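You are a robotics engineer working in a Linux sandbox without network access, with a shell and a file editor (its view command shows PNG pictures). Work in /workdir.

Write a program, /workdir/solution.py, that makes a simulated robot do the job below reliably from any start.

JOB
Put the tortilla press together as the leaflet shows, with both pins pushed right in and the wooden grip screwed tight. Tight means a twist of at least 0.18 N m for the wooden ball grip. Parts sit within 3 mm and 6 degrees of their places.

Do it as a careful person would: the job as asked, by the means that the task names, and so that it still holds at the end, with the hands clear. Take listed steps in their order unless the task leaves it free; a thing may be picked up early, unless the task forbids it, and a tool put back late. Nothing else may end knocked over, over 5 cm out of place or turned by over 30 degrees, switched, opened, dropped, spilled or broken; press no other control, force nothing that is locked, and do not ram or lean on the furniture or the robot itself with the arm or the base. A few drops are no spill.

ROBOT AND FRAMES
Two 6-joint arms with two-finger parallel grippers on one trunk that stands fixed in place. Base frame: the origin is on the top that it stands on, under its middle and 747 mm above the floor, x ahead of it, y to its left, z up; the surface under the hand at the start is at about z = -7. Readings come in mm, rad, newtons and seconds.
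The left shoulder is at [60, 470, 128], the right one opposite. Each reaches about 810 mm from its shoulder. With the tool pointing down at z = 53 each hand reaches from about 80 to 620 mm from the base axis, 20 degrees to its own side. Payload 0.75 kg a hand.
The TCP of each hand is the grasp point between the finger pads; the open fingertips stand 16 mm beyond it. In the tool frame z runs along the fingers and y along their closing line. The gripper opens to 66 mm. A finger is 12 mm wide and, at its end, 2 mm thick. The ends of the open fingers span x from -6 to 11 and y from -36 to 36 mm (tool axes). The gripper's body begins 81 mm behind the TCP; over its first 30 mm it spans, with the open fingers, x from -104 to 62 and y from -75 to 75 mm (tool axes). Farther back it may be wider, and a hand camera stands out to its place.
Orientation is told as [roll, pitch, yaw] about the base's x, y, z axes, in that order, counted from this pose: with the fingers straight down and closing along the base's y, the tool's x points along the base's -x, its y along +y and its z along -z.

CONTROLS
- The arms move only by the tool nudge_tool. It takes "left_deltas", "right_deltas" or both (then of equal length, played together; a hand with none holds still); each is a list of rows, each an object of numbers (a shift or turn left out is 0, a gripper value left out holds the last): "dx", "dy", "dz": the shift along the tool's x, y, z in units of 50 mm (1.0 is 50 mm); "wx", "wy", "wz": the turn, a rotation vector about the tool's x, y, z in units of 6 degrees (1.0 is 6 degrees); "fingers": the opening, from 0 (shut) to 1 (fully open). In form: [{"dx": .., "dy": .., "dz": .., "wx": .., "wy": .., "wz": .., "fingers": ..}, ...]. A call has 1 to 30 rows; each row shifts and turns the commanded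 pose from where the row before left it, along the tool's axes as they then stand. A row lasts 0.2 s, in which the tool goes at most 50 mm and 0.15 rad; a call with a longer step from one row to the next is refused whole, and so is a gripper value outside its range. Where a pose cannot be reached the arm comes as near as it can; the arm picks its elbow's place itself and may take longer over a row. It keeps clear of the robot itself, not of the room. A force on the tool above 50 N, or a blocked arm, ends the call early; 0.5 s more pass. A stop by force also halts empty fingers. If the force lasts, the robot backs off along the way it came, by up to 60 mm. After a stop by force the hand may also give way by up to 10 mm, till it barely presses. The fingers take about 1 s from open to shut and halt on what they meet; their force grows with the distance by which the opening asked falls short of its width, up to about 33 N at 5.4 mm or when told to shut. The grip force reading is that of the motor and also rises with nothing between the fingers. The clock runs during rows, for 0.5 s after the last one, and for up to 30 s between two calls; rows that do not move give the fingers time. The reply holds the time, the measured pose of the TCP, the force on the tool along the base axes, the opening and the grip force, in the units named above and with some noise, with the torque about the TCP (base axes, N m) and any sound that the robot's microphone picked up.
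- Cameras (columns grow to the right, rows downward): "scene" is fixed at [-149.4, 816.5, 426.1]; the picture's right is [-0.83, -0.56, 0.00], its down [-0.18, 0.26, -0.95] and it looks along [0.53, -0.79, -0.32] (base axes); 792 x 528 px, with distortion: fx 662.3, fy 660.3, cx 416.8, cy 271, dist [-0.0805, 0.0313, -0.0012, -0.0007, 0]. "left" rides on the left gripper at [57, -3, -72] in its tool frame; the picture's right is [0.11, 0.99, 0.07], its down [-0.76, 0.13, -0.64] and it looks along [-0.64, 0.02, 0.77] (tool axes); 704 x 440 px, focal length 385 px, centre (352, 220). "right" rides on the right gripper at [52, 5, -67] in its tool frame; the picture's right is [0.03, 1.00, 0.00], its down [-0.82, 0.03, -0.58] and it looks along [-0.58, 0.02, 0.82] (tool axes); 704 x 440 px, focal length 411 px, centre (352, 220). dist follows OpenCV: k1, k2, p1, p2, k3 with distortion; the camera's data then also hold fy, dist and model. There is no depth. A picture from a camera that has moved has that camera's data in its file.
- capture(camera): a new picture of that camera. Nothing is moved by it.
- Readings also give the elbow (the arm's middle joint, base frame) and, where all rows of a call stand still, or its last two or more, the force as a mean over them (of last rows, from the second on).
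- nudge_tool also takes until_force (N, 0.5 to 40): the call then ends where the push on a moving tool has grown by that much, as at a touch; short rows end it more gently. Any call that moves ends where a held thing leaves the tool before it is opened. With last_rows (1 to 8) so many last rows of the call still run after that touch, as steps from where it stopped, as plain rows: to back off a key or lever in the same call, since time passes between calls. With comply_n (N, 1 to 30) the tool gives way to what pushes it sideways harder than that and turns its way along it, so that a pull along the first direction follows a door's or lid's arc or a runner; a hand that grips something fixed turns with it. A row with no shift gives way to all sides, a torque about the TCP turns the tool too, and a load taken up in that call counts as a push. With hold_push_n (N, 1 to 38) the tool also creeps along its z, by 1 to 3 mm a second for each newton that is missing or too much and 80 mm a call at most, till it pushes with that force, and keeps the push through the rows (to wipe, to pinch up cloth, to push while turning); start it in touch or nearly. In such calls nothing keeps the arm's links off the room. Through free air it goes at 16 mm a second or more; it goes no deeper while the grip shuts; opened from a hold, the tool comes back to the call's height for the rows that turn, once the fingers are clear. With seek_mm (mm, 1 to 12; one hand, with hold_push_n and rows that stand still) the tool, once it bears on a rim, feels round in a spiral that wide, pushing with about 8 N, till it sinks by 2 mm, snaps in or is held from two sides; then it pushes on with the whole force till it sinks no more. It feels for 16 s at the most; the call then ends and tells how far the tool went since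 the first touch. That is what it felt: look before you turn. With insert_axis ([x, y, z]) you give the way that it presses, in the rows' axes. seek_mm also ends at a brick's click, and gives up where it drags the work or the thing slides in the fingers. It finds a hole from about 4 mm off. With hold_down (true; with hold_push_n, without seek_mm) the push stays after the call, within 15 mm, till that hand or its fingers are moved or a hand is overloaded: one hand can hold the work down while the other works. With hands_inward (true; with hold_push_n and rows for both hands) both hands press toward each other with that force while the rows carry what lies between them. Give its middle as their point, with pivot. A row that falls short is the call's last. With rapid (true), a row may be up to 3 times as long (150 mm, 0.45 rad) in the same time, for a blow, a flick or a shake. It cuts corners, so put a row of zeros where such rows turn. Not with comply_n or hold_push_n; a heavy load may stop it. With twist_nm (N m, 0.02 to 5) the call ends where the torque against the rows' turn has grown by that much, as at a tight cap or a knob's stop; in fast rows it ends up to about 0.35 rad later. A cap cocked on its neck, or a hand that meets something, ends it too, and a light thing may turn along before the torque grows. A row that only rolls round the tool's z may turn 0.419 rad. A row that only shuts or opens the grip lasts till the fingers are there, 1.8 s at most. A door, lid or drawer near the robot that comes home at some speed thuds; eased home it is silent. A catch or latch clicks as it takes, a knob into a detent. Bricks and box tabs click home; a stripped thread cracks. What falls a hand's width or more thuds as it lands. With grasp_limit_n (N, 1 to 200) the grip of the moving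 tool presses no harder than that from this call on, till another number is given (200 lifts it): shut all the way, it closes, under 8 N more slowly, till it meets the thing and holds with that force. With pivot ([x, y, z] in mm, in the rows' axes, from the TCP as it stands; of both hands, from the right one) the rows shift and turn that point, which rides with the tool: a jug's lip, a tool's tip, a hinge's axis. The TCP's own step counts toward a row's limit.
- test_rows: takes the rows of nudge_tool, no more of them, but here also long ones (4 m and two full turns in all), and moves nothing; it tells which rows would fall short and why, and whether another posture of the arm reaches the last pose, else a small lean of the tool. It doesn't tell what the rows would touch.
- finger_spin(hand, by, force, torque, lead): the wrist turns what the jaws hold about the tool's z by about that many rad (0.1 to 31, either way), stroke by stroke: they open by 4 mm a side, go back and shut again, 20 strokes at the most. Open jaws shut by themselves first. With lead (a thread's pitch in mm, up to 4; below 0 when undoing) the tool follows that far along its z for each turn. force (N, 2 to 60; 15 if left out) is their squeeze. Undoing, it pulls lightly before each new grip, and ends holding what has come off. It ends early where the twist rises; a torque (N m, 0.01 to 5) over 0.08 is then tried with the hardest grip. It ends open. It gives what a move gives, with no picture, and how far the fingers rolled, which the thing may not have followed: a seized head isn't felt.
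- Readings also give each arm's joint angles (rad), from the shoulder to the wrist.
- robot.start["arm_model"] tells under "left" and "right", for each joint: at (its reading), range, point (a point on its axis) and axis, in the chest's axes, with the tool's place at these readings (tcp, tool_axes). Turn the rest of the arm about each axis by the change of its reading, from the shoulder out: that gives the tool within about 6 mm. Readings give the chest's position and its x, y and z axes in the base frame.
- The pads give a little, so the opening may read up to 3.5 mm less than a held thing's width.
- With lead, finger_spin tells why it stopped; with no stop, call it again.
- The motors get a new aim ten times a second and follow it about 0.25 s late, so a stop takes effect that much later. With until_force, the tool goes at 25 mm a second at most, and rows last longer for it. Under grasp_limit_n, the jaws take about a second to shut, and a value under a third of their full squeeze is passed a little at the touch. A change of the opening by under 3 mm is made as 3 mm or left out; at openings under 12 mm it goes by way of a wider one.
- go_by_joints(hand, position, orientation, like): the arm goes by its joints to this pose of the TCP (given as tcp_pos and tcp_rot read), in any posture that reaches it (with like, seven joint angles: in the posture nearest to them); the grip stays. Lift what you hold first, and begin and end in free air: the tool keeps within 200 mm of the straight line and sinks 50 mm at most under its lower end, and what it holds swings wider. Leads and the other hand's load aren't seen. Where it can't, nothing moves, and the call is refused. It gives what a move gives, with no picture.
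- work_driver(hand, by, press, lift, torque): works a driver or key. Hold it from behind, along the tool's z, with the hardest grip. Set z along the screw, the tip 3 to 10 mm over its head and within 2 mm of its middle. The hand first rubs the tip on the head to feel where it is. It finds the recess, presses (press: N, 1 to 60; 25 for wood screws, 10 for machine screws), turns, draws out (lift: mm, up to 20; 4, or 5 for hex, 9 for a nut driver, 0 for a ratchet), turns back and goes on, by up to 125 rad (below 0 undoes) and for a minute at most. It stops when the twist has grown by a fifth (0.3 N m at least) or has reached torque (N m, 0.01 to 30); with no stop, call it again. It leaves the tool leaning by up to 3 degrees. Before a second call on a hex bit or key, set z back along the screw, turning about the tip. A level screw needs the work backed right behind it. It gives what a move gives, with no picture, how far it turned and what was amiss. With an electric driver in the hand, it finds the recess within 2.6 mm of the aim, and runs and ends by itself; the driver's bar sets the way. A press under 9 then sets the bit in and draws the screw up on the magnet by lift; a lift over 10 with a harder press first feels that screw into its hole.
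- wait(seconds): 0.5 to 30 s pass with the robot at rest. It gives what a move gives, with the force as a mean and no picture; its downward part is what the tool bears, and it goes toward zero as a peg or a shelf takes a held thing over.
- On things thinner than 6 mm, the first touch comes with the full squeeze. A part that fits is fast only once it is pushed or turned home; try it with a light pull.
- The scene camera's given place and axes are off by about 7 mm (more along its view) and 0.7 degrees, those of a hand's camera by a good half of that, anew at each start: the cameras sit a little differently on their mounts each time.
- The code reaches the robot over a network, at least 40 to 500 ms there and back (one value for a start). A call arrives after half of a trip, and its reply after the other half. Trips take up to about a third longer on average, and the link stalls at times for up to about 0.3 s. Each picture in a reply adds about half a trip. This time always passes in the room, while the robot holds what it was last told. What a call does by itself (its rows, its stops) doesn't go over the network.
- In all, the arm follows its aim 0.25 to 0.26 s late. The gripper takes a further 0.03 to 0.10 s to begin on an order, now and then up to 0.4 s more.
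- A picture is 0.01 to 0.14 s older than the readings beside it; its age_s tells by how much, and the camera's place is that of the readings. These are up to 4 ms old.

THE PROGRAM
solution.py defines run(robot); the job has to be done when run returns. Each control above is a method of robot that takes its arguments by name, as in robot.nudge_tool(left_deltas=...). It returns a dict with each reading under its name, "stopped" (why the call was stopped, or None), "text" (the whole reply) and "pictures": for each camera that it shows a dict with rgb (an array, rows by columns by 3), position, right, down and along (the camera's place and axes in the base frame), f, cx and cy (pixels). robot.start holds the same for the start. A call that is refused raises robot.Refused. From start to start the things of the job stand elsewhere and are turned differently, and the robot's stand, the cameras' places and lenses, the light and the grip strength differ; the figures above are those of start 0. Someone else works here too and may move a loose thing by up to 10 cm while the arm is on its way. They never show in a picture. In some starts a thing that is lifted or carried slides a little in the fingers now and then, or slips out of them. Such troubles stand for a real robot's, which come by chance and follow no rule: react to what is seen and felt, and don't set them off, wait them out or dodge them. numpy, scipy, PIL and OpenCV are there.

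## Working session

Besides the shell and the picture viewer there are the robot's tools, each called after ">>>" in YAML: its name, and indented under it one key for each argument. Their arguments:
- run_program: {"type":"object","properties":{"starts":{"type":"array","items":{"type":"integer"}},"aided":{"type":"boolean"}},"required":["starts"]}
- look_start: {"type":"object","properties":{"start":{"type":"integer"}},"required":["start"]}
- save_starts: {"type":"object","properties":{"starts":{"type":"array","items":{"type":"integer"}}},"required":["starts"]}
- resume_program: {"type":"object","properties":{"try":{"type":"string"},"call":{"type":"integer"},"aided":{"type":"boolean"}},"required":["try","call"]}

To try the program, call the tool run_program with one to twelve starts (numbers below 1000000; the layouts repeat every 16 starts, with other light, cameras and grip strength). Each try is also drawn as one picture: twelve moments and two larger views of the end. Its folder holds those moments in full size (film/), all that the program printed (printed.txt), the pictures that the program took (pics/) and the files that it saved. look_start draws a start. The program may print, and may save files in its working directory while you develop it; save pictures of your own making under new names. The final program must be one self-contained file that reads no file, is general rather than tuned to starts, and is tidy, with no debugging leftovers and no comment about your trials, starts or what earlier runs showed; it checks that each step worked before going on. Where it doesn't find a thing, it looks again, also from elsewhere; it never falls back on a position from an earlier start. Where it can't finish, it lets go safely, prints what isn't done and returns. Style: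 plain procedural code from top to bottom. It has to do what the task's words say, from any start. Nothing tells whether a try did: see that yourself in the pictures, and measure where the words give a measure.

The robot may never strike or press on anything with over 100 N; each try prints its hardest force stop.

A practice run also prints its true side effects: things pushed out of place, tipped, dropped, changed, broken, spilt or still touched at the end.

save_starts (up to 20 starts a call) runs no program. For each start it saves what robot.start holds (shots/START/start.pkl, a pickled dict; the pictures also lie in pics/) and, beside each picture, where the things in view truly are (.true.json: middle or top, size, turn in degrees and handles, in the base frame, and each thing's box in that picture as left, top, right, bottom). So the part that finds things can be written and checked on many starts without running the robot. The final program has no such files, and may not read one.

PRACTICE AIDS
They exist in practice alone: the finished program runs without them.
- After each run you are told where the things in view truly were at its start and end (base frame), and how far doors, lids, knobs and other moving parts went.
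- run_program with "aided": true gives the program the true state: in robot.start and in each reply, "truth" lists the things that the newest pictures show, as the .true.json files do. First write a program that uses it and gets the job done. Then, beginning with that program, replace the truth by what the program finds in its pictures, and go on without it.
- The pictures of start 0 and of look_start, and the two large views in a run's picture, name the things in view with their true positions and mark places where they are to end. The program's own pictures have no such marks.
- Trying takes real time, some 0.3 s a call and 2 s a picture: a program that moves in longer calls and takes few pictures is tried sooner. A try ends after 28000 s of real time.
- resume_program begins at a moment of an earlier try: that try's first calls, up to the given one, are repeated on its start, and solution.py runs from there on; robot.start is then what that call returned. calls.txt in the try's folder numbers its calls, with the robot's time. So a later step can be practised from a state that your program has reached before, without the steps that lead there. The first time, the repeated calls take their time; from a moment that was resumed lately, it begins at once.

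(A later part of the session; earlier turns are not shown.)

```bash
cd /workdir/dev; cat p1_core.py
```

```text
"""Puts the tortilla press together: top plate, pin, lever, pin, ball grip.

Edge models of the parts are fitted to the pictures of the hand cameras. One Kalman filter
holds the poses of the parts, their size and the errors of both arms and cameras.
Lengths are in mm and angles in rad; a pose is a 4 x 4 matrix in the robot's base frame.
"""
from itertools import product
from operator import itemgetter

import cv2
import numpy as np
from scipy.ndimage import maximum_filter
from scipy.spatial import ConvexHull
from scipy.spatial.transform import Rotation

X, Y, Z = np.eye(3)
ZERO = np.zeros(3)
DEG = np.pi / 180
HANDS = ("left", "right")
OTHER = {"left": "right", "right": "left"}
SIDE = {"left": 1, "right": -1}
PINS = ("first pin", "second pin")
PARTS = ("base", "plate", "lever", "grip") + PINS
STEPS = ("plate", "first pin", "lever", "second pin", "grip")
OWNER = {"base": "right", "plate": "left", "lever": "right", "grip": "left",
         "first pin": "right", "second pin": "right"}
ATTEMPTS = 7

W = {}  # all that the program knows at the moment; filled by begin()


class Setback(Exception):
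    """A step hasn't worked, and has to be begun anew."""


# ---------------------------------------------------------------- poses

def unit(v):
    return v / (np.linalg.norm(v, axis=-1, keepdims=True) + 1e-12)


def length(v):
    return float(np.linalg.norm(v))


def wrap(angle):
    return (angle + np.pi) % (2 * np.pi) - np.pi


def heading(v):
    return np.arctan2(v[1], v[0])


def pose(shift=ZERO, rotation=ZERO):
    T = np.eye(4)
    T[:3, :3] = cv2.Rodrigues(np.array(rotation, float))[0]
    T[:3, 3] = shift
    return T


def turn(rotation):
    return pose(ZERO, rotation)


def inv(T):
    return np.linalg.inv(T)


def apply(T, points):
    return np.asarray(points) @ T[:3, :3].T + T[:3, 3]


def rotation_of(T):
    return Rotation.from_matrix(T[:3, :3]).as_rotvec()


def raised(T, height):
    return pose(height * Z) @ T


# ---------------------------------------------------------------- shapes of the parts
# A solid is (edges, planes). An edge row holds a point, its tangent, and for the contour of a
# round body its signed radius and taper. A plane row holds an outward normal and an offset.

def spread(a, b, gap):
    count = max(2, round(abs(b - a) / gap))
    return a + (b - a) * (np.arange(count) + 0.5) / count


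def line(a, b, gap):
    a, b = np.array(a, float), np.array(b, float)
    return np.array([[*(a + t * (b - a)), *unit(b - a), 0, 0]
                     for t in spread(0, 1, gap / length(b - a))])


def box(low, high, gap=3.0):
    low, high = np.array(low, float), np.array(high, float)
    corners = [np.where([i & 1, i & 2, i & 4], high, low) for i in range(8)]
    edges = [line(corners[i], corners[i | bit], gap)
             for i in range(8) for bit in (1, 2, 4) if not i & bit]
    return np.vstack(edges), np.vstack([np.c_[np.eye(3), high], np.c_[-np.eye(3), -low]])


def ring(axis, centre, radius, gap=2.0):
    angles = spread(0, 2 * np.pi, gap / radius)[:, None]
    out = np.cos(angles) * np.roll(axis, 1) + np.sin(angles) * np.roll(axis, 2)
    return np.c_[centre + radius * out, np.cross(axis, out), 0 * out[:, :2]], np.zeros((0, 4))


def cone(axis, centre, ends, radii, gap=2.0, rims=(0, 1)):
    centre = np.array(centre, float)
    taper = (radii[1] - radii[0]) / (ends[1] - ends[0])
    edges = [ring(axis, centre + axis * ends[i], radii[i], gap)[0] for i in rims]
    edges += [[[*(centre + axis * t), *axis, side * (radii[0] + taper * (t - ends[0])), taper]]
              for t in spread(*ends, gap) for side in (1, -1)]
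    facets = 48 if radii[0] > 30 else 16
    normals = ring(axis, ZERO, 1.0, 2 * np.pi / facets)[0][:, :3] - taper * axis
    offsets = normals @ (centre + axis * ends[0]) + radii[0] * np.cos(np.pi / facets)
    lids = [[*axis, centre @ axis + ends[1]], [*-axis, -centre @ axis - ends[0]]]
    return np.vstack(edges), np.vstack([np.c_[normals, offsets] / np.hypot(1, taper), lids])


def shape(*solids):
    return {"edges": np.vstack([edges for edges, _ in solids]),
            "hulls": [planes for _, planes in solids if len(planes)]}


# The base's y runs from its tall ears to its low ears; the pins go in from its +x side.
LOW_HINGE = np.array([0, 97.2, 28.6])
TALL_HINGE = np.array([0, -97.3, 53.6])
EAR_FACE = 23.1
KNUCKLE = np.array([0, 97.3, 8.9])
BAR_MIDDLE = np.array([0, 102.7, -2.15])
STUD_TOP = np.array([0, 201.9, 16.0])
PIN_TIP = np.array([54.1, 0, 0])
PIN_SHOULDER = 9.1
BOSS_TOP = 5.3
EYE = {"plate": KNUCKLE, "lever": ZERO}
HINGE = {"plate": LOW_HINGE, "lever": TALL_HINGE, "first pin": LOW_HINGE, "second pin": TALL_HINGE}


def base_shape():
    solids = [cone(Z, ZERO, (11.5, 18.7), (81, 81), 5),
              box((-22.8, 70, 10.2), (22.8, 111.8, 17.6)),
              box((-22.8, -111.8, 10.2), (22.8, -70, 17.6)),
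              box((-14, 107.2, 16), (14, 111.3, 28.3)),
              box((-9.2, -111.4, 16), (9.2, -107.5, 53.2))]
    for hinge, inner in ((LOW_HINGE, 13.5), (TALL_HINGE, 8.7)):
        for a, b in ((inner, EAR_FACE), (-EAR_FACE, -inner)):
            edges, planes = cone(X, hinge, (a, b), (8.75, 8.75))
            solids.append((edges[edges[:, 2] > hinge[2] - 0.01], planes))
            edges, planes = box((a, hinge[1] - 8.75, 16), (b, hinge[1] + 8.75, hinge[2]), 2.5)
            solids.append((edges[edges[:, 5] > 0.5], planes))
        solids += [ring(X, hinge + x * X, 4.25, 1.2) for x in (EAR_FACE, inner)]
        solids.append(cone(X, hinge, (-25.3, -EAR_FACE), (7.1, 7.1), rims=(0,)))
    return shape(*solids)


PIN_SHAPE = shape(cone(X, ZERO, (-9.1, -7.6), (7.6, 8.88), 1.5, rims=(0,)),
                  cone(X, ZERO, (-7.6, PIN_SHOULDER), (8.88, 8.88), 1.5, rims=(1,)),
                  cone(X, ZERO, (PIN_SHOULDER, 50.5), (3.05, 3.05), rims=()),
                  cone(X, ZERO, (50.5, PIN_TIP[0]), (3.05, 1.1), 1.2, rims=(1,)))
SHAPES = {
    "base": base_shape(),
    "plate": shape(cone(Z, ZERO, (0, 4.2), (79, 79), 5, rims=(1,)),
                   cone(Z, ZERO, (4.2, 6.8), (79, 76.4), 5, rims=(1,)),
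                   box((-5.6, -65.7, 6.8), (5.6, 71.1, 24.2), 4),
                   box((-12, 67.6, 3.8), (12, 92, 14.2)),
                   cone(X, KNUCKLE, (-12.2, 12.2), (8.7, 8.7)),
                   ring(X, KNUCKLE + 12.2 * X, 4.1, 1.5), ring(X, KNUCKLE - 12.2 * X, 4.1, 1.5)),
    "lever": shape(box((-6.6, 5, -8.6), (6.6, 193, 4.3), 5),
                   cone(X, ZERO, (-7.6, 7.6), (8.7, 8.7)),
                   ring(X, 7.6 * X, 4.1, 1.5), ring(X, -7.6 * X, 4.1, 1.5),
                   cone(Z, STUD_TOP * Y, (-8.8, BOSS_TOP), (12.2, 12.2)),
                   cone(Z, STUD_TOP * Y, (BOSS_TOP, STUD_TOP[2]), (2.6, 2.6), 1.5)),
    "grip": shape(cone(Z, ZERO, (0, 13.8), (10.2, 10.2), rims=(0,)),
                  cone(Z, ZERO, (13.8, 17.2), (12.2, 15.7), rims=(1,)),
                  cone(Z, ZERO, (17.2, 31), (15.7, 15.7), rims=()),
                  cone(Z, ZERO, (31, 34.6), (15.7, 13))),
    "first pin": PIN_SHAPE,
    "second pin": PIN_SHAPE,
}

# One finger in the tool's axes, with y counted outward from its pad.
FINGER_EDGES = np.vstack([line((-2.6, 0.3, 13), (-14.7, 3.6, -21.7), 1.5),
                          line((-0.6, 0, 16.3), (5.7, 0, 16.5), 0.7),
                          line((9.3, 2.7, 13.3), (15, 15, -15.3), 1.3)])
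FINGER_BODIES = (np.array([(-1.4, 0, 16.3), (6.5, 0, 16.5), (7, 1.5, 16), (-26, 6.6, -54),
                           (16.4, 17.8, -22), (16.4, 4, -22), (16, 24, -30), (-26, 34, -54)]),
                 np.array([(16, 6, -30), (16, 24, -30), (10, 32, -40), (-10, 44, -54),
                           (-24, 8, -54), (18, 26, -50), (18, 7, -50)]))
HAND_BODY = box((-104, -75, -130), (62, 75, -81), 25)


def both_fingers(points, opening):
    return [(points + opening / 2 * Y) * [1, side, 1] for side in (1, -1)]


def outline(edges, eye):
    """The points and tangents of the edges, with the contours as they appear from eye."""
    points, tangents = edges[:, :3].copy(), edges[:, 3:6].copy()
    real = np.ones(len(edges), bool)
    i = np.flatnonzero(edges[:, 6])
    axis, radius, taper = tangents[i], edges[i, 6:7], edges[i, 7:8]
    along = ((eye - points[i]) * axis).sum(1, keepdims=True)
    across = eye - points[i] - along * axis
    cos = (abs(radius) + taper * along) / (np.linalg.norm(across, axis=1, keepdims=True) + 1e-9)
    real[i] = abs(cos[:, 0]) < 0.98
    cos, across = cos.clip(-1, 1), unit(across)
    out = cos * across + np.sign(radius) * np.sqrt(1 - cos ** 2) * np.cross(axis, across)
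    points[i] += abs(radius) * out
    tangents[i] = axis + taper * out
    return points[real], tangents[real]


def hidden(hulls, eye, points, grow=-0.15):
    """Which points lie in or behind one of the convex hulls."""
    result = np.zeros(len(points), bool)
    for planes in hulls:
        rate = (points - eye) @ planes[:, :3].T
        rate[abs(rate) < 1e-9] = 1e-9
        t = (planes[:, 3] + grow - planes[:, :3] @ eye) / rate
        enter = np.where(rate < 0, t, 0).max(1, initial=0)
        result |= enter < np.where(rate > 0, t, 1).min(1, initial=1)
    return result


# ---------------------------------------------------------------- the arms

SHOULDER = {hand: np.array([60, 470 * SIDE[hand], 128.0]) for hand in HANDS}
UPPER_ARM = np.array([59.55, 0, 300])
FOREARM = 300.0
HAND_LENGTH = 199.8
JOINT_LOW = np.array([-2.0, -0.8, 0.55, -2.9, 0.25, -2.95])
JOINT_HIGH = np.array([2.0, 1.17, 2.9, 2.9, 2.12, 2.95])
JOINT_SAG = np.array([0, 0.012, 0, 0, 0, 0])
JOINT_LAG = np.array([0.005, 0.0125, 0.0075, 0.004, 0.005, 0.006])


def chain(hand, q):
    """The tool's pose at these joint angles, and each joint's twist about the origin."""
    waist = turn(q[0] * Z)
    upper = waist @ turn(q[1] * Y)
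    fore = upper @ pose(UPPER_ARM, q[2] * Y) @ turn(q[3] * Z)
    wrist = fore @ pose(FOREARM * Z, q[4] * Y)
    joints = ((waist, 2), (upper, 1), (upper @ pose(UPPER_ARM), 1), (fore, 2), (wrist, 1), (wrist, 2))
    points = np.array([T[:3, 3] for T, _ in joints]) + SHOULDER[hand]
    axes = np.array([T[:3, i] for T, i in joints])
    tool = pose(SHOULDER[hand]) @ wrist @ pose(HAND_LENGTH * Z, q[5] * Z)
    return tool, np.c_[np.cross(points, axes), axes].T


def solve_arm(hand, tool):
    """The joint angles for this pose; out of reach they leave the elbow straight."""
    wrist = apply(tool, -HAND_LENGTH * Z) - SHOULDER[hand]
    upper, crook = length(UPPER_ARM), np.arctan2(UPPER_ARM[0], UPPER_ARM[2])
    cos = (wrist @ wrist - upper ** 2 - FOREARM ** 2) / (2 * upper * FOREARM)
    bend = np.arccos(np.clip(cos, -1, 1))
    lean = (np.arctan2(length(wrist[:2]), wrist[2]) - crook
            - np.arctan2(FOREARM * np.sin(bend), upper + FOREARM * np.cos(bend)))
    M = (turn(heading(wrist) * Z) @ turn((lean + bend + crook) * Y)).T @ tool
    return np.array([heading(wrist), lean, bend + crook, np.arctan2(M[1, 2], M[0, 2]),
                     np.arccos(np.clip(M[2, 2], -1, 1)), np.arctan2(M[2, 1], -M[2, 0])])


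def joints_for(hand, goal):
    """The joint readings at which the tool truly is at goal."""
    est = W["est"]
    return solve_arm(hand, inv(est[hand + " foot"]) @ goal @ inv(est[hand])) - est[hand + " joints"]


def joint_margin(hand, *goals):
    q = np.array([joints_for(hand, goal) for goal in goals])
    return min((q - JOINT_LOW).min(), (JOINT_HIGH - q).min())


# ---------------------------------------------------------------- the filter

NODES = [hand + end for hand in HANDS for end in (" foot", " joints", "", " camera")] + list(PARTS)
SLOT = {name: slice(6 * i, 6 * i + 6) for i, name in enumerate(NODES)}
STATES = 6 * len(NODES) + 1  # the last one is the size of the parts
WANDER = np.array([1.0, 1.0, 1.0, 0.004, 0.004, 0.004])  # what the joint offsets don't explain


def size():
    return W["est"]["size"]


def place(name, est, joints):
    """The pose of a node, and how each of the filter's states would twist it."""
    if name in HANDS:
        foot, basis = place(name + " foot", est, joints)
        tool, basis[:, SLOT[name + " joints"]] = chain(name, joints[name] + est[name + " joints"])
        T = foot @ tool
    elif W["parent"].get(name):
        T, basis = place(W["parent"][name], est, joints)
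    else:
        T, basis = np.eye(4), np.zeros((6, STATES))
    T = T @ est[name]
    R = T[:3, :3]
    basis[:, SLOT[name]] = np.block([[R, np.cross(T[:3, 3], R.T).T], [0 * R, R]])
    return T, basis


def where(name):
    return place(name, W["est"], W["joints"])[0]


def spot(name, point):
    """Where a point of a part's model is."""
    return apply(where(name), size() * np.array(point))


def corrected(est, change):
    new = {"size": est["size"] * (1 + change[-1])}
    for name in est.keys() - {"size"}:
        step = change[SLOT[name]]
        new[name] = est[name] + step if est[name].ndim == 1 else est[name] @ pose(step[:3], step[3:])
    return new


def loosen(name, shift, rotation):
    """Makes a pose less certain, along and about its own axes."""
    W["cov"][SLOT[name], SLOT[name]] += np.diag(np.r_[shift + ZERO, rotation + ZERO] ** 2)


def assume(name, value, shift, rotation, parent=None):
    W["est"][name], W["parent"][name] = value, parent
    W["cov"][SLOT[name], :] = W["cov"][:, SLOT[name]] = 0
    loosen(name, shift, rotation)


def attach(name, parent):
    """From now on the part rides with parent; with None it lies still."""
    T, before = place(name, W["est"], W["joints"])
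    W["est"][name], W["parent"][name] = (inv(where(parent)) @ T if parent else T), parent
    after = place(name, W["est"], W["joints"])[1]
    change = np.eye(STATES)
    change[SLOT[name]] += np.linalg.solve(after[:, SLOT[name]], before - after)
    W["cov"] = change @ W["cov"] @ change.T


def weigh(jacobian, misfit, weight):
    """The change of the states, and their covariance, after these measurements."""
    cov = np.linalg.solve(np.eye(STATES) + W["cov"] @ (jacobian.T * weight) @ jacobian, W["cov"])
    return cov @ (jacobian.T @ (weight * misfit)), (cov + cov.T) / 2


def read(reply):
    """Takes in the readings of a reply."""
    W["reply"] = reply
    for hand in HANDS:
        tool = pose(reply[hand + "_tcp_pos"],
                    Rotation.from_euler("xyz", reply[hand + "_tcp_rot"]).as_rotvec())
        q = solve_arm(hand, tool @ turn(np.pi * Y))
        keep = np.exp(-length(q - W["joints"].get(hand, q)) / 0.7 - 0.01)
        W["joints"] = {**W["joints"], hand: q}
        W["est"][hand] = pose(keep * W["est"][hand][:3, 3], keep * rotation_of(W["est"][hand]))
        W["cov"][SLOT[hand], :] *= keep
        W["cov"][:, SLOT[hand]] *= keep
        loosen(hand, *np.split(WANDER * np.sqrt(1 - keep ** 2), 2))
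    return reply


def opening(hand):
    return W["reply"][hand + "_opening"]


def begin(robot):
    W.update(robot=robot, est={"size": 1.03}, parent={}, joints={}, colours={}, held={}, fitted=set(),
             cov=np.zeros((STATES, STATES)), rounds=0, lead={hand: -JOINT_SAG for hand in HANDS})
    W["cov"][-1, -1] = 0.04 ** 2
    for hand in HANDS:
        assume(hand + " foot", np.eye(4), 5, 0.003)
        assume(hand + " joints", np.array([0, 0, 0, 0, 0.02, 0]), 0.012, (0.035, 0.035, 0.045))
        assume(hand, np.eye(4), WANDER[:3], WANDER[3:])
    read(robot.start)
    W["aim"] = dict(W["joints"])
    for hand in HANDS:
        picture = robot.start["pictures"][hand]
        axes = np.array([picture["right"], picture["down"], picture["along"]]).T
        mount = inv(chain(hand, W["joints"][hand])[0]) @ pose(picture["position"], rotation_of(axes))
        assume(hand + " camera", mount, (2.5, 2.5, 5), 0.005, hand)


# ---------------------------------------------------------------- seeing

CONTRASTS = np.array([[1 / 3, 1 / 3, 1 / 3], [-3, 3, 0], [0, 2, -2]], np.float32)
BINS = 8


def project(shot, camera, points):
    local = (points - camera[:3, 3]) @ camera[:3, :3]
    return local[..., :2] / np.maximum(local[..., 2:], 1) * shot["f"] + shot["centre"]


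def sample(image, pixels):
    return cv2.remap(image, pixels.astype(np.float32), None, cv2.INTER_LINEAR)


def snap(hand):
    """A new picture of a hand's camera, with its edges worked out."""
    picture = W["robot"].capture(camera=hand)["pictures"][hand]
    shot = {"hand": hand, "joints": W["joints"], "opening": {h: opening(h) for h in HANDS},
            "f": picture["f"], "centre": np.array([picture["cx"], picture["cy"]]) - 0.5,
            "rgb": cv2.GaussianBlur(np.float32(picture["rgb"]), (0, 0), 0.8), "maps": {}}
    level = 32 * (cv2.GaussianBlur(shot["rgb"], (0, 0), 5) + 14)
    gx = cv2.transform(cv2.Scharr(shot["rgb"], cv2.CV_32F, 1, 0) / level, CONTRASTS)
    gy = cv2.transform(cv2.Scharr(shot["rgb"], cv2.CV_32F, 0, 1) / level, CONTRASTS)
    xx, xy, yy = (np.einsum("ijk,ijk->ij", a, b) for a, b in ((gx, gx), (gx, gy), (gy, gy)))
    clutter = cv2.GaussianBlur(np.sqrt(xx + yy), (0, 0), 4) ** 2
    shot["tensor"] = np.dstack([xx, xy, yy, clutter])
    fingers = np.zeros(xx.shape, np.uint8)
    for body in FINGER_BODIES:
        for points in both_fingers(body, opening(hand)):
            pixels = project(shot, W["est"][hand + " camera"], points)
            cv2.fillConvexPoly(fingers, cv2.convexHull(np.int32(pixels.round())), 1)
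    shot["free"] = np.float32(1 - cv2.dilate(fingers, np.ones((9, 9), np.uint8)))
    logs = np.log(cv2.GaussianBlur(shot["rgb"], (0, 0), 1) + 8)
    shot["tint"] = logs[..., ::2] - logs[..., 1:2]
    return shot


def edge_strength(tensor, nx, ny):
    """The gradient's energy along a normal, and how much like a sharp edge that is (0 to 1)."""
    energy = (tensor[..., 0] * nx * nx + 2 * tensor[..., 1] * nx * ny + tensor[..., 2] * ny * ny).clip(0)
    share = energy / (tensor[..., 0] + tensor[..., 2] + 1e-7)
    return energy, share ** 4 * energy / (energy + tensor[..., 3] + 0.012 ** 2)


def edge_maps(shot, reach, masked):
    """For each direction, how near each pixel is to an edge of that direction."""
    if (reach, masked) not in shot["maps"]:
        if "plain" not in shot["maps"]:
            shot["maps"]["plain"] = [edge_strength(shot["tensor"], float(np.cos(a)), float(np.sin(a)))[1] ** 2
                                     for a in np.arange(BINS) * np.pi / BINS]
        kernel = np.ones((2 * reach - 1, 2 * reach - 1), np.uint8)
        maps = [cv2.dilate(m * shot["free"] if masked else m, kernel) for m in shot["maps"]["plain"]]
        shot["maps"][reach, masked] = np.array([np.pad(cv2.GaussianBlur(m, (0, 0), 0.7 * reach), 1)
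                                                for m in maps])
    return shot["maps"][reach, masked]


def edge_score(maps, pixels, normals):
    """How well each set of pixels lies on edges with these normals."""
    bins = np.rint(np.arctan2(normals[..., 1], normals[..., 0]) * BINS / np.pi).astype(int) % BINS
    columns = (pixels[..., 0] + 1.5).clip(0, maps.shape[2] - 1).astype(int)
    rows = (pixels[..., 1] + 1.5).clip(0, maps.shape[1] - 1).astype(int)
    return maps[bins, rows, columns].mean(-1)


def behind(name, T, eye, points):
    """Which of the points a part with that pose hides from eye."""
    return hidden(SHAPES[name]["hulls"], apply(inv(T), eye) / size(), apply(inv(T), points) / size())


def in_sight(shot, name, est):
    """The edge points of a part that nothing hides, and their tangents, in its own axes."""
    hand, scale = shot["hand"], est["size"]
    if name == hand:
        return (np.vstack(both_fingers(FINGER_EDGES[:, :3], shot["opening"][hand])),
                np.vstack(both_fingers(FINGER_EDGES[:, 3:6], 0)))
    camera = place(hand + " camera", est, shot["joints"])[0]
    T, eye = place(name, est, shot["joints"])[0], camera[:3, 3]
    points, tangents = outline(SHAPES[name]["edges"], apply(inv(T), eye) / scale)
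    world = apply(T, points * scale)
    pixels = project(shot, camera, world)
    seen = np.flatnonzero((sample(shot["free"], pixels[None])[0] > 0.5)
                          & (abs(pixels - shot["centre"]) < shot["centre"] - 3).all(1))
    for other in PARTS:
        if other in est:
            seen = seen[~behind(other, place(other, est, shot["joints"])[0], eye, world[seen])]
    back = inv(place(OTHER[hand], est, shot["joints"])[0])
    hulls = [ConvexHull(finger).equations * [1, 1, 1, -1] for body in FINGER_BODIES
             for finger in both_fingers(body, shot["opening"][OTHER[hand]])]
    seen = seen[~hidden(hulls, apply(back, eye), apply(back, world[seen]), 1.0)]
    return points[seen], tangents[seen]


def predict(shot, name, est, points, tangents):
    """The pixels of these edge points, their normals, and how the states would move the pixels."""
    camera, camera_basis = place(shot["hand"] + " camera", est, shot["joints"])
    T, basis = place(name, est, shot["joints"])
    world = apply(T, points * (est["size"] if name in PARTS else 1))
    pixels = project(shot, camera, world)
    along = unit(project(shot, camera, world + 0.01 * tangents @ T[:3, :3].T) - pixels)
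    depth = (world - camera[:3, 3]) @ camera[:3, 2]
    slope = ((shot["f"] * camera[:3, :2].T - (pixels - shot["centre"])[..., None] * camera[:3, 2])
             / depth[:, None, None])
    motion = np.concatenate([slope, np.cross(world[:, None], slope)], 2) @ (basis - camera_basis)
    if name in PARTS:
        motion[..., -1] = (slope * (world - T[:3, 3])[:, None]).sum(2)
    return pixels, along[:, ::-1] * [1, -1], motion


def nearest_edges(shot, pixels, normals, blur):
    """How far along each normal the likeliest edge lies, how sure that is, and how strong."""
    steps = np.arange(-3 * blur - 1, 3 * blur + 1.1, 0.5)
    tensor = sample(shot["tensor"], pixels[:, None] + steps[:, None] * normals[:, None])
    energy, strength = edge_strength(tensor, normals[:, :1], normals[:, 1:])
    slope = cv2.GaussianBlur(np.sqrt(energy), (5, 1), 1.0)
    before, here, after = slope[:, :-2], slope[:, 1:-1], slope[:, 2:]
    peak = (here > before) & (here >= after)
    offsets = steps[1:-1] + 0.25 * peak * (before - after) / np.minimum(before - 2 * here + after, -1e-9)
    odds = peak * strength[:, 1:-1] ** 2 * np.exp(-0.5 * (offsets / blur) ** 2)
    best = np.arange(len(pixels)), odds.argmax(1)
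    return offsets[best], odds[best] / (odds.sum(1) + 0.15), odds[best]


def likely_changes(shot, name, points, tangents, limit):
    """Searches what the filter deems possible, within about limit pixels, for changes that put
    the model on edges."""
    skip = max(1, len(points) // 130)
    pixels, normals, motion = predict(shot, name, W["est"], points[::skip], tangents[::skip])
    values, vectors = np.linalg.eigh(W["cov"])
    root = vectors * np.sqrt(values.clip(0))
    modes, sizes, directions = np.linalg.svd(motion.reshape(-1, STATES) @ root, full_matrices=False)
    modes, sizes = np.float32(modes[:, :7] * sizes[:7]), sizes[:7] / np.sqrt(len(pixels)) + 1e-6
    if sizes[0] < 1.5:
        return [np.zeros(STATES)]
    random = np.random.default_rng(0)
    kept, width = np.zeros((1, 7)), np.where(sizes > 1.5, np.minimum(1.3, limit / sizes), 0.3)
    for reach in [r for r in (8, 4) if min(sizes[0], limit) > 1.5 * r] + [2, 2, 1]:
        tried = np.repeat(kept, 3000 // len(kept), 0)
        tried = np.vstack([kept, tried + width * random.standard_normal(tried.shape)])
        moved = np.float32(pixels) + (np.float32(tried) @ modes.T).reshape(len(tried), -1, 2)
        score = edge_score(edge_maps(shot, reach, name in PARTS), moved, normals)
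        kept = tried[np.argsort(0.002 * (tried ** 2).sum(1) - score)[:60]]
        width = np.minimum(0.7, 0.6 * reach / sizes)
    return [root @ directions[:7].T @ kept[0]] + ([np.zeros(STATES)] if sizes[0] < 8 else [])


def fit(shot, name, limit=40):
    """Fits a part to a picture. Gives the quality (0 to 1), the new estimates and covariance."""
    best = 0.0, W["est"], W["cov"]
    edges = in_sight(shot, name, W["est"])
    if len(edges[0]) < (50 if name == "base" else 15):
        return best
    for change in likely_changes(shot, name, *edges, limit):
        for step, blur in enumerate((2.5, 2.0, 1.5, 1.5, 1.2, 1.2)):
            est = corrected(W["est"], change)
            if step % 3 == 0:
                edges = in_sight(shot, name, est)
            if len(edges[0]) < 15:
                break
            pixels, normals, motion = predict(shot, name, est, *edges)
            offsets, sure, strength = nearest_edges(shot, pixels, normals, blur)
            jacobian = np.einsum("ij,ijk->ik", normals, motion)
            weight = sure / blur ** 2 * min(0.6, 90 / len(sure))
            change, cov = weigh(jacobian, offsets + jacobian @ change, weight)
        else:
            if strength.mean() > best[0]:
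                best = float(strength.mean()), corrected(W["est"], change), cov
    return best


GOOD_FIT = 0.18


def see(shot, name, limit=40):
    """Updates the filter if the part shows in the picture about where it is thought to be."""
    quality, est, cov = fit(shot, name, limit)
    if quality > GOOD_FIT:
        W["est"], W["cov"] = est, cov
    return quality > GOOD_FIT
```

```bash
cd /workdir/dev; cat p2_find.py p3_move.py p4_look.py
```

```text
# ---------------------------------------------------------------- finding the parts

GREEN = np.array([-0.7, -0.3])
CELL = 2.5
GRID = np.dstack(np.meshgrid(np.arange(70, 640, CELL), np.arange(-620, 660, CELL), 0, indexing="ij"))
COLOUR = {"base": "not green", "plate": "not green", "lever": "not green", "grip": "wood",
          "first pin": "red", "second pin": "red"}
MIDDLE = {"base": 18 * Z, "plate": 5 * Z, "lever": BAR_MIDDLE, "grip": 23 * Z,
          "first pin": ZERO, "second pin": ZERO}
# How a part may rest: its tilt about its y in degrees, the height of its middle over the board,
# and how many of its headings look alike from afar.
RESTS = {"base": [(0, 18, 2)], "plate": [(0, 5, 1)], "lever": [(0, 10, 2), (90, 3, 2), (-90, 3, 2)],
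         "first pin": [(0, 10, 1)], "second pin": [(0, 10, 1)],
         "grip": [(0, 21, 1), (180, 10, 1), (75, 14, 8)]}
SLANT = {"base": 0.002, "plate": 0.02, "lever": 0.04, "grip": (0.1, 0.1, 0),
         "first pin": (0, 0.2, 0), "second pin": (0, 0.2, 0)}


def ground():
    return where("base")[2, 3] if "base" in W["est"] else 4.0


def middle(name):
    return spot(name, MIDDLE[name])


def learn_colours(hand, shots):
    """Notes how grey and the board's green look to this camera."""
    tints = np.vstack([shot["tint"][(shot["free"] > 0) & (shot["rgb"][..., 1] > 50)][::20]
                       for shot in shots])
    greenness = (tints @ GREEN).clip(-0.25, 0.6)
    divide = np.percentile(greenness, (10, 95)).mean()
    for _ in range(6):
        grey = greenness < divide
        divide = 0.55 * np.median(greenness[grey]) + 0.45 * np.median(greenness[~grey])
    W["colours"][hand] = np.median(tints[grey], 0), divide


def coloured(shot, colour):
    grey, divide = W["colours"][shot["hand"]]
    red, blue = np.moveaxis(shot["tint"] - grey, 2, 0)
    if colour == "red":
        return (red > 0.4) & (red - blue > 0.35)
    if colour == "wood":
        return (red > 0.12) & (red - blue > 0.3) & (blue < -0.5 * red)
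    return (shot["tint"] @ GREEN > divide) == (colour == "green")


def from_above(shot, image, height):
    """The image as it would lie on a level plane; zero where the camera doesn't see well."""
    camera = place(shot["hand"] + " camera", W["est"], shot["joints"])[0]
    near = np.linalg.norm(GRID - camera[:3, 3], axis=2) < 1.8 * camera[2, 3] + 30
    return sample(np.float32(image) * shot["free"], project(shot, camera, GRID + height * Z)) * near


def find_board(shots):
    """The green board's middle, with x toward the leaflet, and its half width and length."""
    votes = sum(from_above(shot, coloured(shot, "green") - 0.4, ground()) for shot in shots)
    green = cv2.morphologyEx(np.uint8(votes > 0), cv2.MORPH_OPEN, np.ones((9, 9), np.uint8))
    if green.sum() < 5000:
        raise Setback("the green board isn't in sight")
    centre, sides, angle = cv2.minAreaRect(np.float32(GRID[green > 0][:, :2]))
    across = np.arctan(np.tan((angle + 90 * (sides[0] > sides[1])) * DEG))
    W["board"], W["board size"] = pose((*centre, 0), across * Z), np.sort(sides) / 2


def footprint(name, T, points):
    """Which of the points lie straight below the part when it has that pose."""
    below = points.reshape(-1, 3) * [1, 1, 0] - 200 * Z
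    return behind(name, T, T[:3, 3] + 1e5 * Z, below).reshape(points.shape[:-1])


def resting(name, at, yaw, tilt, height):
    return (pose((*at[:2], ground() + height * size()), yaw * Z) @ turn(tilt * DEG * Y)
            @ pose(-size() * MIDDLE[name]))


def outline_matches(shot, name):
    """Places and turns at which the part's colour and outline show, each with its score."""
    height = ground() + RESTS[name][0][1]
    solid = from_above(shot, coloured(shot, "not green") - 0.5, height)
    colour = cv2.GaussianBlur(from_above(shot, coloured(shot, COLOUR[name]), height), (0, 0), 2)
    allowed = (colour > 0.35) & (apply(inv(W["board"]), GRID)[..., 0] < W["board size"][0] + 12)
    if not allowed.any():
        return []
    half = 54
    cells = CELL * np.dstack(np.mgrid[-half:half + 1, -half:half + 1, 0:1])
    template = np.float32(footprint(name, resting(name, ZERO, 0, 0, 0), cells))
    template = cv2.GaussianBlur(template, (0, 0), 1) - cv2.GaussianBlur(template, (0, 0), 5)
    template /= template.clip(0).sum()
    yaws = [0] if name == "grip" else range(0, 360, 5)
    scores = np.array([cv2.filter2D(solid, -1, cv2.warpAffine(
        template, cv2.getRotationMatrix2D((half, half), yaw, 1), template.shape)) for yaw in yaws])
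    scores = (scores + colour * (COLOUR[name] != "not green")) * allowed
    peaks = (scores > 0.3) & (scores == maximum_filter(scores, (7, 17, 17), mode="wrap"))
    return [(scores[k, i, j], GRID[i, j], yaws[k] * DEG, shot) for k, i, j in np.argwhere(peaks)]


def likeness(name, shots):
    """How well these pictures bear out a part's pose; about zero if it isn't there."""
    total = 0
    for shot in shots:
        edges = in_sight(shot, name, W["est"])
        if len(edges[0]) >= 15:
            strength = nearest_edges(shot, *predict(shot, name, W["est"], *edges)[:2], 1.3)[2]
            total += (strength.mean() - 0.8 * GOOD_FIT) * len(strength) ** 0.75
    return total


def try_pose(name, guess, doubt, shots, own, limit):
    """Fits a guess of a pose to its own picture and then to the others, leaving the filter as it is.
    Gives the likeness, the new estimates and their covariance."""
    start, result = (W["est"], W["cov"]), (0, W["est"], W["cov"])
    W["est"], W["cov"] = dict(start[0]), start[1].copy()
    assume(name, guess, *doubt)
    if see(own, name, limit):
        for shot in shots:
            if shot is not own:
                see(shot, name)
        result = likeness(name, shots), W["est"], W["cov"]
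    W["est"], W["cov"] = start
    return result


def look_alikes(T):
    """Poses in which the lever's bar lies on the same line, with the stud up or to a side."""
    bar = pose(size() * BAR_MIDDLE)
    poses = [T @ bar @ pose(slide * Y, roll * DEG * Y) @ turn(swing * DEG * Z) @ inv(bar)
             for slide, roll, swing in product((0, -22, 22), range(0, 360, 90), (0, 180))]
    return [T for T in poses if T[2, 2] > -0.7]


def search(name, shots, close=False):
    """Looks for a part anywhere in these pictures."""
    taken = [middle(other) for other in PINS if name in PINS and other != name and other in W["est"]]
    matches = [match for shot in shots for match in outline_matches(shot, name)
               if all(length((match[1] - other)[:2]) > 14 for other in taken)]
    guesses = []
    if name in W["est"]:
        guesses += product([where(name)] + ([seat(name)] if name in EYE else []), shots)
    for _, at, yaw, shot in sorted(matches, key=lambda match: -match[0])[:2 if name == "grip" else 6]:
        for tilt, height, turns in RESTS[name]:
            guesses += [(resting(name, at, yaw + 2 * np.pi * i / turns, tilt, height), shot)
                        for i in range(turns)]
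    tried = [(0, W["est"], W["cov"])]
    for T, own in guesses:
        up = abs(T[2, :3])
        tried.append(try_pose(name, T, (30 - 25 * up, SLANT[name] + 0.2 * up), shots, own, 9))
    proof, est, cov = max(tried, key=itemgetter(0))
    if proof and close and name == "lever":
        tried += [try_pose(name, T, ((6, 9, 6), (0.02, 0.06, 0.02)), shots, own, 25)
                  for T, own in product(look_alikes(est[name]), (shots[0], shots[2]))]
    proof, W["est"], W["cov"] = max(tried, key=itemgetter(0))
    return proof > 0
# ---------------------------------------------------------------- moving

PAD = np.array([2.5, 0, 10])  # the point of the tool at which things are held
STIFFNESS = 1000 * np.array([43, 265, 227, 78, 37, 30])  # N mm per rad
FINGERTIP = np.array([0, 0, 16.4])
HAND_BALLS = np.array([(0, 50, -97, 30), (0, -50, -97, 30), (0, 0, -105, 38), (-75, 0, -108, 33),
                       (45, 0, -85, 22), (0, 0, -150, 40), (0, 0, -200, 40)])
FINGER_BALLS = np.array([(2.5, 1, 11, 5), (2, 4, 0, 9), (0, 9, -15, 14), (-2, 16, -35, 20),
                         (-4, 24, -58, 24)])


def hand_of(name):
    """The hand that a part rides with, or None."""
    while name and name not in HANDS:
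        name = W["parent"].get(name)
    return name


def tool_for(name, goal):
    """The pose of the hand that puts what it holds, or itself, at goal."""
    return goal @ inv(where(name)) @ where(hand_of(name))


def part_points(names):
    return np.vstack([np.zeros((0, 3))] + [spot(name, SHAPES[name]["edges"][::4, :3])
                                           for name in names if name in W["est"]])


def obstacles(*but):
    return part_points(name for name in PARTS if name not in but and not hand_of(name))


def arm_balls(hand, tool, width):
    """Centres and radii of balls that cover fingers, hand and forearm; the last is the elbow."""
    q = joints_for(hand, tool)
    elbow = SHOULDER[hand] + apply(turn(q[0] * Z) @ turn(q[1] * Y), UPPER_ARM)
    centres = apply(tool, np.vstack(both_fingers(FINGER_BALLS[:, :3], width) + [HAND_BALLS[:, :3]]))
    forearm = np.linspace(centres[-1], elbow, 6)[1:]
    return (np.vstack([centres, forearm]),
            np.r_[FINGER_BALLS[:, 3], FINGER_BALLS[:, 3], HAND_BALLS[:, 3], [35] * 5])


def gap_to(points, centres, radii):
    """The least gap between the balls and posts that reach up to the points."""
    apart = centres[:, None] - points
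    apart[..., 2] = apart[..., 2].clip(0)
    return (np.linalg.norm(apart, axis=2).min(1, initial=999) - radii).min()


def room_for(hand, tool, width=66):
    """The least gap between an arm and the leaflet, camera pole, wall and other arm."""
    centres, radii = arm_balls(hand, tool, width)
    others, other_radii = arm_balls(OTHER[hand], where(OTHER[hand]), opening(OTHER[hand]))
    gaps = [np.linalg.norm(centres[:, :2], axis=1) - 55, centres[:, 1] + 580,
            (np.linalg.norm(centres[:, None] - others, axis=2) - other_radii).min(1)]
    if "board" in W:
        gaps.append(W["board size"][0] + 25 + 0.35 * centres[:, 2] - apply(inv(W["board"]), centres)[:, 0])
    return (np.array(gaps) - radii).min()


def rows_along(path):
    steps = [inv(a) @ b for a, b in zip(path, path[1:])]
    return [dict(zip(("dx", "dy", "dz", "wx", "wy", "wz"),
                     np.r_[T[:3, 3] / 50, rotation_of(T) / (6 * DEG)].tolist())) for T in steps]


def nudge(hand, rows, **options):
    """Plays the rows. False if they were stopped."""
    for i in range(0, len(rows), 30):
        stopped = read(W["robot"].nudge_tool(**{hand + "_deltas": rows[i:i + 30]}, **options))["stopped"]
        if stopped:
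            W["aim"][hand] = W["joints"][hand]
        for holder, (name, width) in W["held"].items():
            if opening(holder) < 0.45 * width:
                raise Setback(f"the {name} has slipped from the fingers")
        if stopped:
            return False
    return True


def way(hand, q, by, count):
    """Poses of the tool as the joints turn: a straight line if it is short, and never below one."""
    path = [chain(hand, q + t * by)[0] for t in np.linspace(0, 1, count + 1)]
    for T, straight in zip(path, np.linspace(path[0][:3, 3], path[-1][:3, 3], count + 1)):
        T[:3, 3] = straight if abs(by).max() < 0.45 else [*T[:2, 3], max(T[2, 3], straight[2])]
    return path


def move_joints(hand, by, step=30, share=1.0):
    """Turns the joints, each after taking up that share of the lead which its friction asks for."""
    q, old = W["joints"][hand], W["lead"][hand]
    full = np.where(abs(by) > 1e-6, np.sign(by) * JOINT_LAG, old)
    lead = old + share * (full - old)
    count, excess = 0, 2
    while excess > 1:
        count = max(count + 1, int(count * excess))
        path = way(hand, q + JOINT_SAG + lead, by, count)
        excess = max(max(length(T[:3, 3]) / step, length(rotation_of(T)) / 0.11)
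                     for T in (inv(a) @ b for a, b in zip(path, path[1:])))
    path = [chain(hand, q + JOINT_SAG + old)[0]] + path[1 if abs(by).max() < 0.03 else 0:]
    W["aim"][hand] = W["aim"][hand] + lead - old + by
    nudge(hand, rows_along(path))
    went = W["joints"][hand] - q
    lead = np.clip(lead + by - went, -JOINT_LAG, JOINT_LAG)
    W["lead"][hand] = lead + (full - lead) * np.clip(went * np.sign(by) / 0.02, 0, 1)


def move(name, goal, step=30):
    """Moves a hand, or the part that it holds, to goal or as near as the arm reaches."""
    hand = hand_of(name)
    q = joints_for(hand, tool_for(name, goal))
    q += max(0, JOINT_LOW[2] - 0.05 - q[2]) * np.array([0, -0.5, 1, 0, -0.5, 0])
    by = q.clip(JOINT_LOW - 0.05, JOINT_HIGH + 0.05) - W["joints"][hand]
    by[abs(by) < [0.001, 0.001, 0.002, 0.008, 0.008, 0.008]] = 0
    move_joints(hand, by, step)


def guide(name, goal, slack, step):
    """Moves toward goal without straining against errors within slack, in the goal's axes."""
    move(name, goal @ pose((inv(goal) @ where(name))[:3, 3].clip(-slack, slack)), step)


def force(hand):
    return np.array(W["reply"][hand + "_ft_force"])


def levers(hand, point):
    """How a point that rides with the hand moves as each joint turns."""
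    twists = chain(hand, W["joints"][hand] + W["est"][hand + " joints"])[1]
    return twists[:3] + np.cross(twists[3:].T, point).T


def settle(name, goal, point=ZERO, within=1.0, tries=12):
    """Brings a point of a hand or held part to where goal puts it, with the three big joints."""
    hand, landed = hand_of(name), False
    for _ in range(tries):
        here = apply(where(name), point)
        miss = point - apply(inv(goal), here)
        landed = landed or force(hand)[2] > 10
        if landed:
            miss -= min(0, miss @ goal[2, :3]) * goal[2, :3]
        if (abs(miss) < within).all():
            return
        miss[abs(miss) < 0.5 * np.array(within)] = 0
        arms = levers(hand, here)[:, :3]
        by = np.linalg.solve(arms, goal[:3, :3] @ miss)
        by[abs(by) * np.linalg.norm(arms, axis=0) < 0.35 * np.min(within)] = 0
        move_joints(hand, np.r_[0.8 * by / max(1, abs(by).max() / 0.06), ZERO], 2, 0.6)


def bear(hand, push):
    """Winds up the soft joints until the fingers push with about that force."""
    arms = levers(hand, apply(where(hand), PAD))
    move_joints(hand, arms.T @ (push + force(hand)) / STIFFNESS, 6, 0)


def ease(hand):
    """Takes the command back to where the arm is, so that it neither pushes nor springs away."""
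    move_joints(hand, (W["joints"][hand] - W["aim"][hand]).clip(-0.2, 0.2), 6, 0)
    W["lead"][hand] = np.zeros(6)


def travel(name, goal):
    """Goes up, over and down to goal, no higher than it takes to pass clear of everything."""
    hand = hand_of(name)
    ends = [where(hand), tool_for(name, goal)]
    load = apply(inv(ends[0]), part_points(part for part in PARTS if hand_of(part) == hand))
    load = np.vstack([load, *both_fingers(FINGERTIP, opening(hand))])
    posts, plans = obstacles(), []
    for height in (30, 45, 60, 80, 100, 125, 160):
        over = [raised(T, max(0, ground() + height - apply(T, load)[:, 2].min())) for T in ends]
        a, b = (joints_for(hand, T) for T in over)
        gap = min(min(gap_to(posts, apply(T, load), 0), room_for(hand, T, opening(hand)) + 8,
                      gap_to(posts, *arm_balls(hand, T, opening(hand))),
                      apply(T, load)[:, 2].min() - ground() - 10) for T in way(hand, a, b - a, 14))
        plans.append((min(gap, 15) - 0.02 * height, over))
        if gap > 15:
            break
    over = max(plans, key=lambda plan: plan[0])[1]
    if over[0][2, 3] > ends[0][2, 3] + 2:
        move(hand, over[0], 20)
    move(hand, over[1], 22 if len(load) > 2 else 35)
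    if over[1][2, 3] > ends[1][2, 3] + 2:
        move(hand, ends[1], 15)
    W["aim"][hand] = W["joints"][hand] + W["lead"][hand]


def fingers(hand, width, **options):
    nudge(hand, [{"fingers": float(np.clip(width / 66, 0, 1))}, {}], **options)


def view_pose(hand, target, bearing, dip, distance):
    """The tool's pose from which the camera sees target just off the fingertips."""
    eye = W["est"][hand + " camera"][:3, 3] * [1, 0, 1]
    sight = unit(np.array([16, 0, 16]) - eye)
    T = turn(bearing * Z) @ turn((np.arctan2(-sight[0], sight[2]) + dip + np.pi / 2) * Y)
    return pose(target - apply(T, eye + distance * sight)) @ T


def aim_camera(hand, target, bearing, dip, distance, room=20):
    """Goes as near to the wished view of target as the arm safely can."""
    changes = [(swing, nod, farther) for swing in range(-180, 180, 15)
               for nod in (0, -12, 12, -24, 24, 36) for farther in (0, -30, 40, 90, 150)
               if 12 * DEG < dip + nod * DEG < 85 * DEG]
    posts = obstacles()
    others, radii = arm_balls(OTHER[hand], where(OTHER[hand]), opening(OTHER[hand]))
    held = [name for name, _ in W["held"].values()]
    for swing, nod, farther in sorted(changes, key=lambda c: length(np.array(c) / (30, 20, 60))):
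        goal = view_pose(hand, target, bearing + swing * DEG, dip + nod * DEG, distance + farther)
        sight = np.linspace((goal @ W["est"][hand + " camera"])[:3, 3], target, 12)[:-3, None]
        if (joint_margin(hand, goal) > 0.03 and goal[2, 3] > ground() + 55 and room_for(hand, goal) > room
                and gap_to(posts, *arm_balls(hand, goal, 66)) > 25
                and (np.linalg.norm(sight - others, axis=2) - radii).min() > 5
                and not any(behind(name, where(name), sight[0, 0], target[None])[0] for name in held)):
            travel(hand, goal)
            break
    if opening(hand) < 60:
        fingers(hand, 66)


def look(hand, *view):
    aim_camera(hand, *view)
    return snap(hand)


def park(hand):
    goal = pose((300, 400 * SIDE[hand], 170), np.pi * Y)
    if length(where(hand)[:3, 3] - goal[:3, 3]) > 30:
        travel(hand, goal)
# ---------------------------------------------------------------- looking for a part

# Wide views for the left hand, mirrored for the right: x, y, bearing and dip in degrees.
WIDE_VIEWS = ((320, 370, -30, 70), (330, 210, -62, 70), (310, 25, -70, 55))
MORE_VIEWS = ((420, 150, -35, 55), (190, 140, -95, 65), (200, 300, -70, 80), (430, 330, -10, 60),
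              (330, 510, 10, 70))


def wide_look(hand, x, y, bearing, dip):
    return look(hand, np.array([x, y * SIDE[hand], 0]), bearing * SIDE[hand] * DEG, dip * DEG, 355)


def glimpse(name, shots):
    """Notes roughly where a part lies, without trusting so small a likeness any further."""
    est, cov = dict(W["est"]), W["cov"].copy()
    if not search(name, shots):
        return False
    T, W["est"], W["cov"] = where(name), est, cov
    assume(name, T, 10, 0.05)
    return True


def survey():
    """Looks over the whole table with both hands, and learns how their cameras sit."""
    shots = {}
    for hand in HANDS:
        shots[hand] = [wide_look(hand, *view) for view in WIDE_VIEWS]
        for shot in shots[hand]:
            see(shot, hand)
        learn_colours(hand, shots[hand])
        park(hand)
    find_board(shots["left"] + shots["right"])
    search("base", shots["right"]) or search("base", shots["left"])
    for name in PARTS[1:]:
        glimpse(name, shots[OWNER[name]])
    for hand in HANDS[::-1]:
        locate("base", hand)
    find_board(shots["left"] + shots["right"])


def look_around(name, hand):
    """Takes wide views until the part shows. Each call goes on with other views than the last."""
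    rounds = list(product((hand, OTHER[hand]), (WIDE_VIEWS, MORE_VIEWS)))
    for _ in rounds:
        eye, views = rounds[W["rounds"] % len(rounds)]
        W["rounds"] += 1
        if eye not in W["held"]:
            park(OTHER[eye])
            if glimpse(name, [wide_look(eye, *view) for view in views]):
                return
    raise Setback(f"the {name} is nowhere to be seen")


def locate(name, hand):
    """Measures a part's pose from two sides, and follows it if it isn't where it was."""
    found = name in W["est"]
    for attempt in range(6):
        if not found:
            look_around(name, hand)
        park(OTHER[hand])
        target = middle(name)
        bearing = heading(target - SHOULDER[hand]) + (0, 0.3, 0, -0.3, 0, 0.5)[attempt]
        distance = 240 if name in ("base", "plate") else 195
        shots = [look(hand, target + end * side * where(name)[:3, 1], bearing + side * SIDE[hand] * 35 * DEG,
                      dip * DEG, distance)
                 for side, dip in ((-1, 42), (1, 58)) for end in ((-85, 85) if name == "lever" else (0,))]
        if name == "base":
            loosen(name, (2, 2, 0), 0.02 * Z)
        found = (name == "base" and all([see(shot, name) for shot in shots])) or search(name, shots, True)
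        note('located', name, found, middle(name) - target, where(name)[2, :3], [round(fit(shot, name)[0], 2) for shot in shots])
        if found and length(middle(name) - target) < 45:
            if np.mean([fit(shot, name)[0] > GOOD_FIT for shot in shots]) > 0.7:
                W["rounds"] = 0
                return shots
            found = attempt % 2 == 0
    raise Setback(f"the {name} can't be made out")
```

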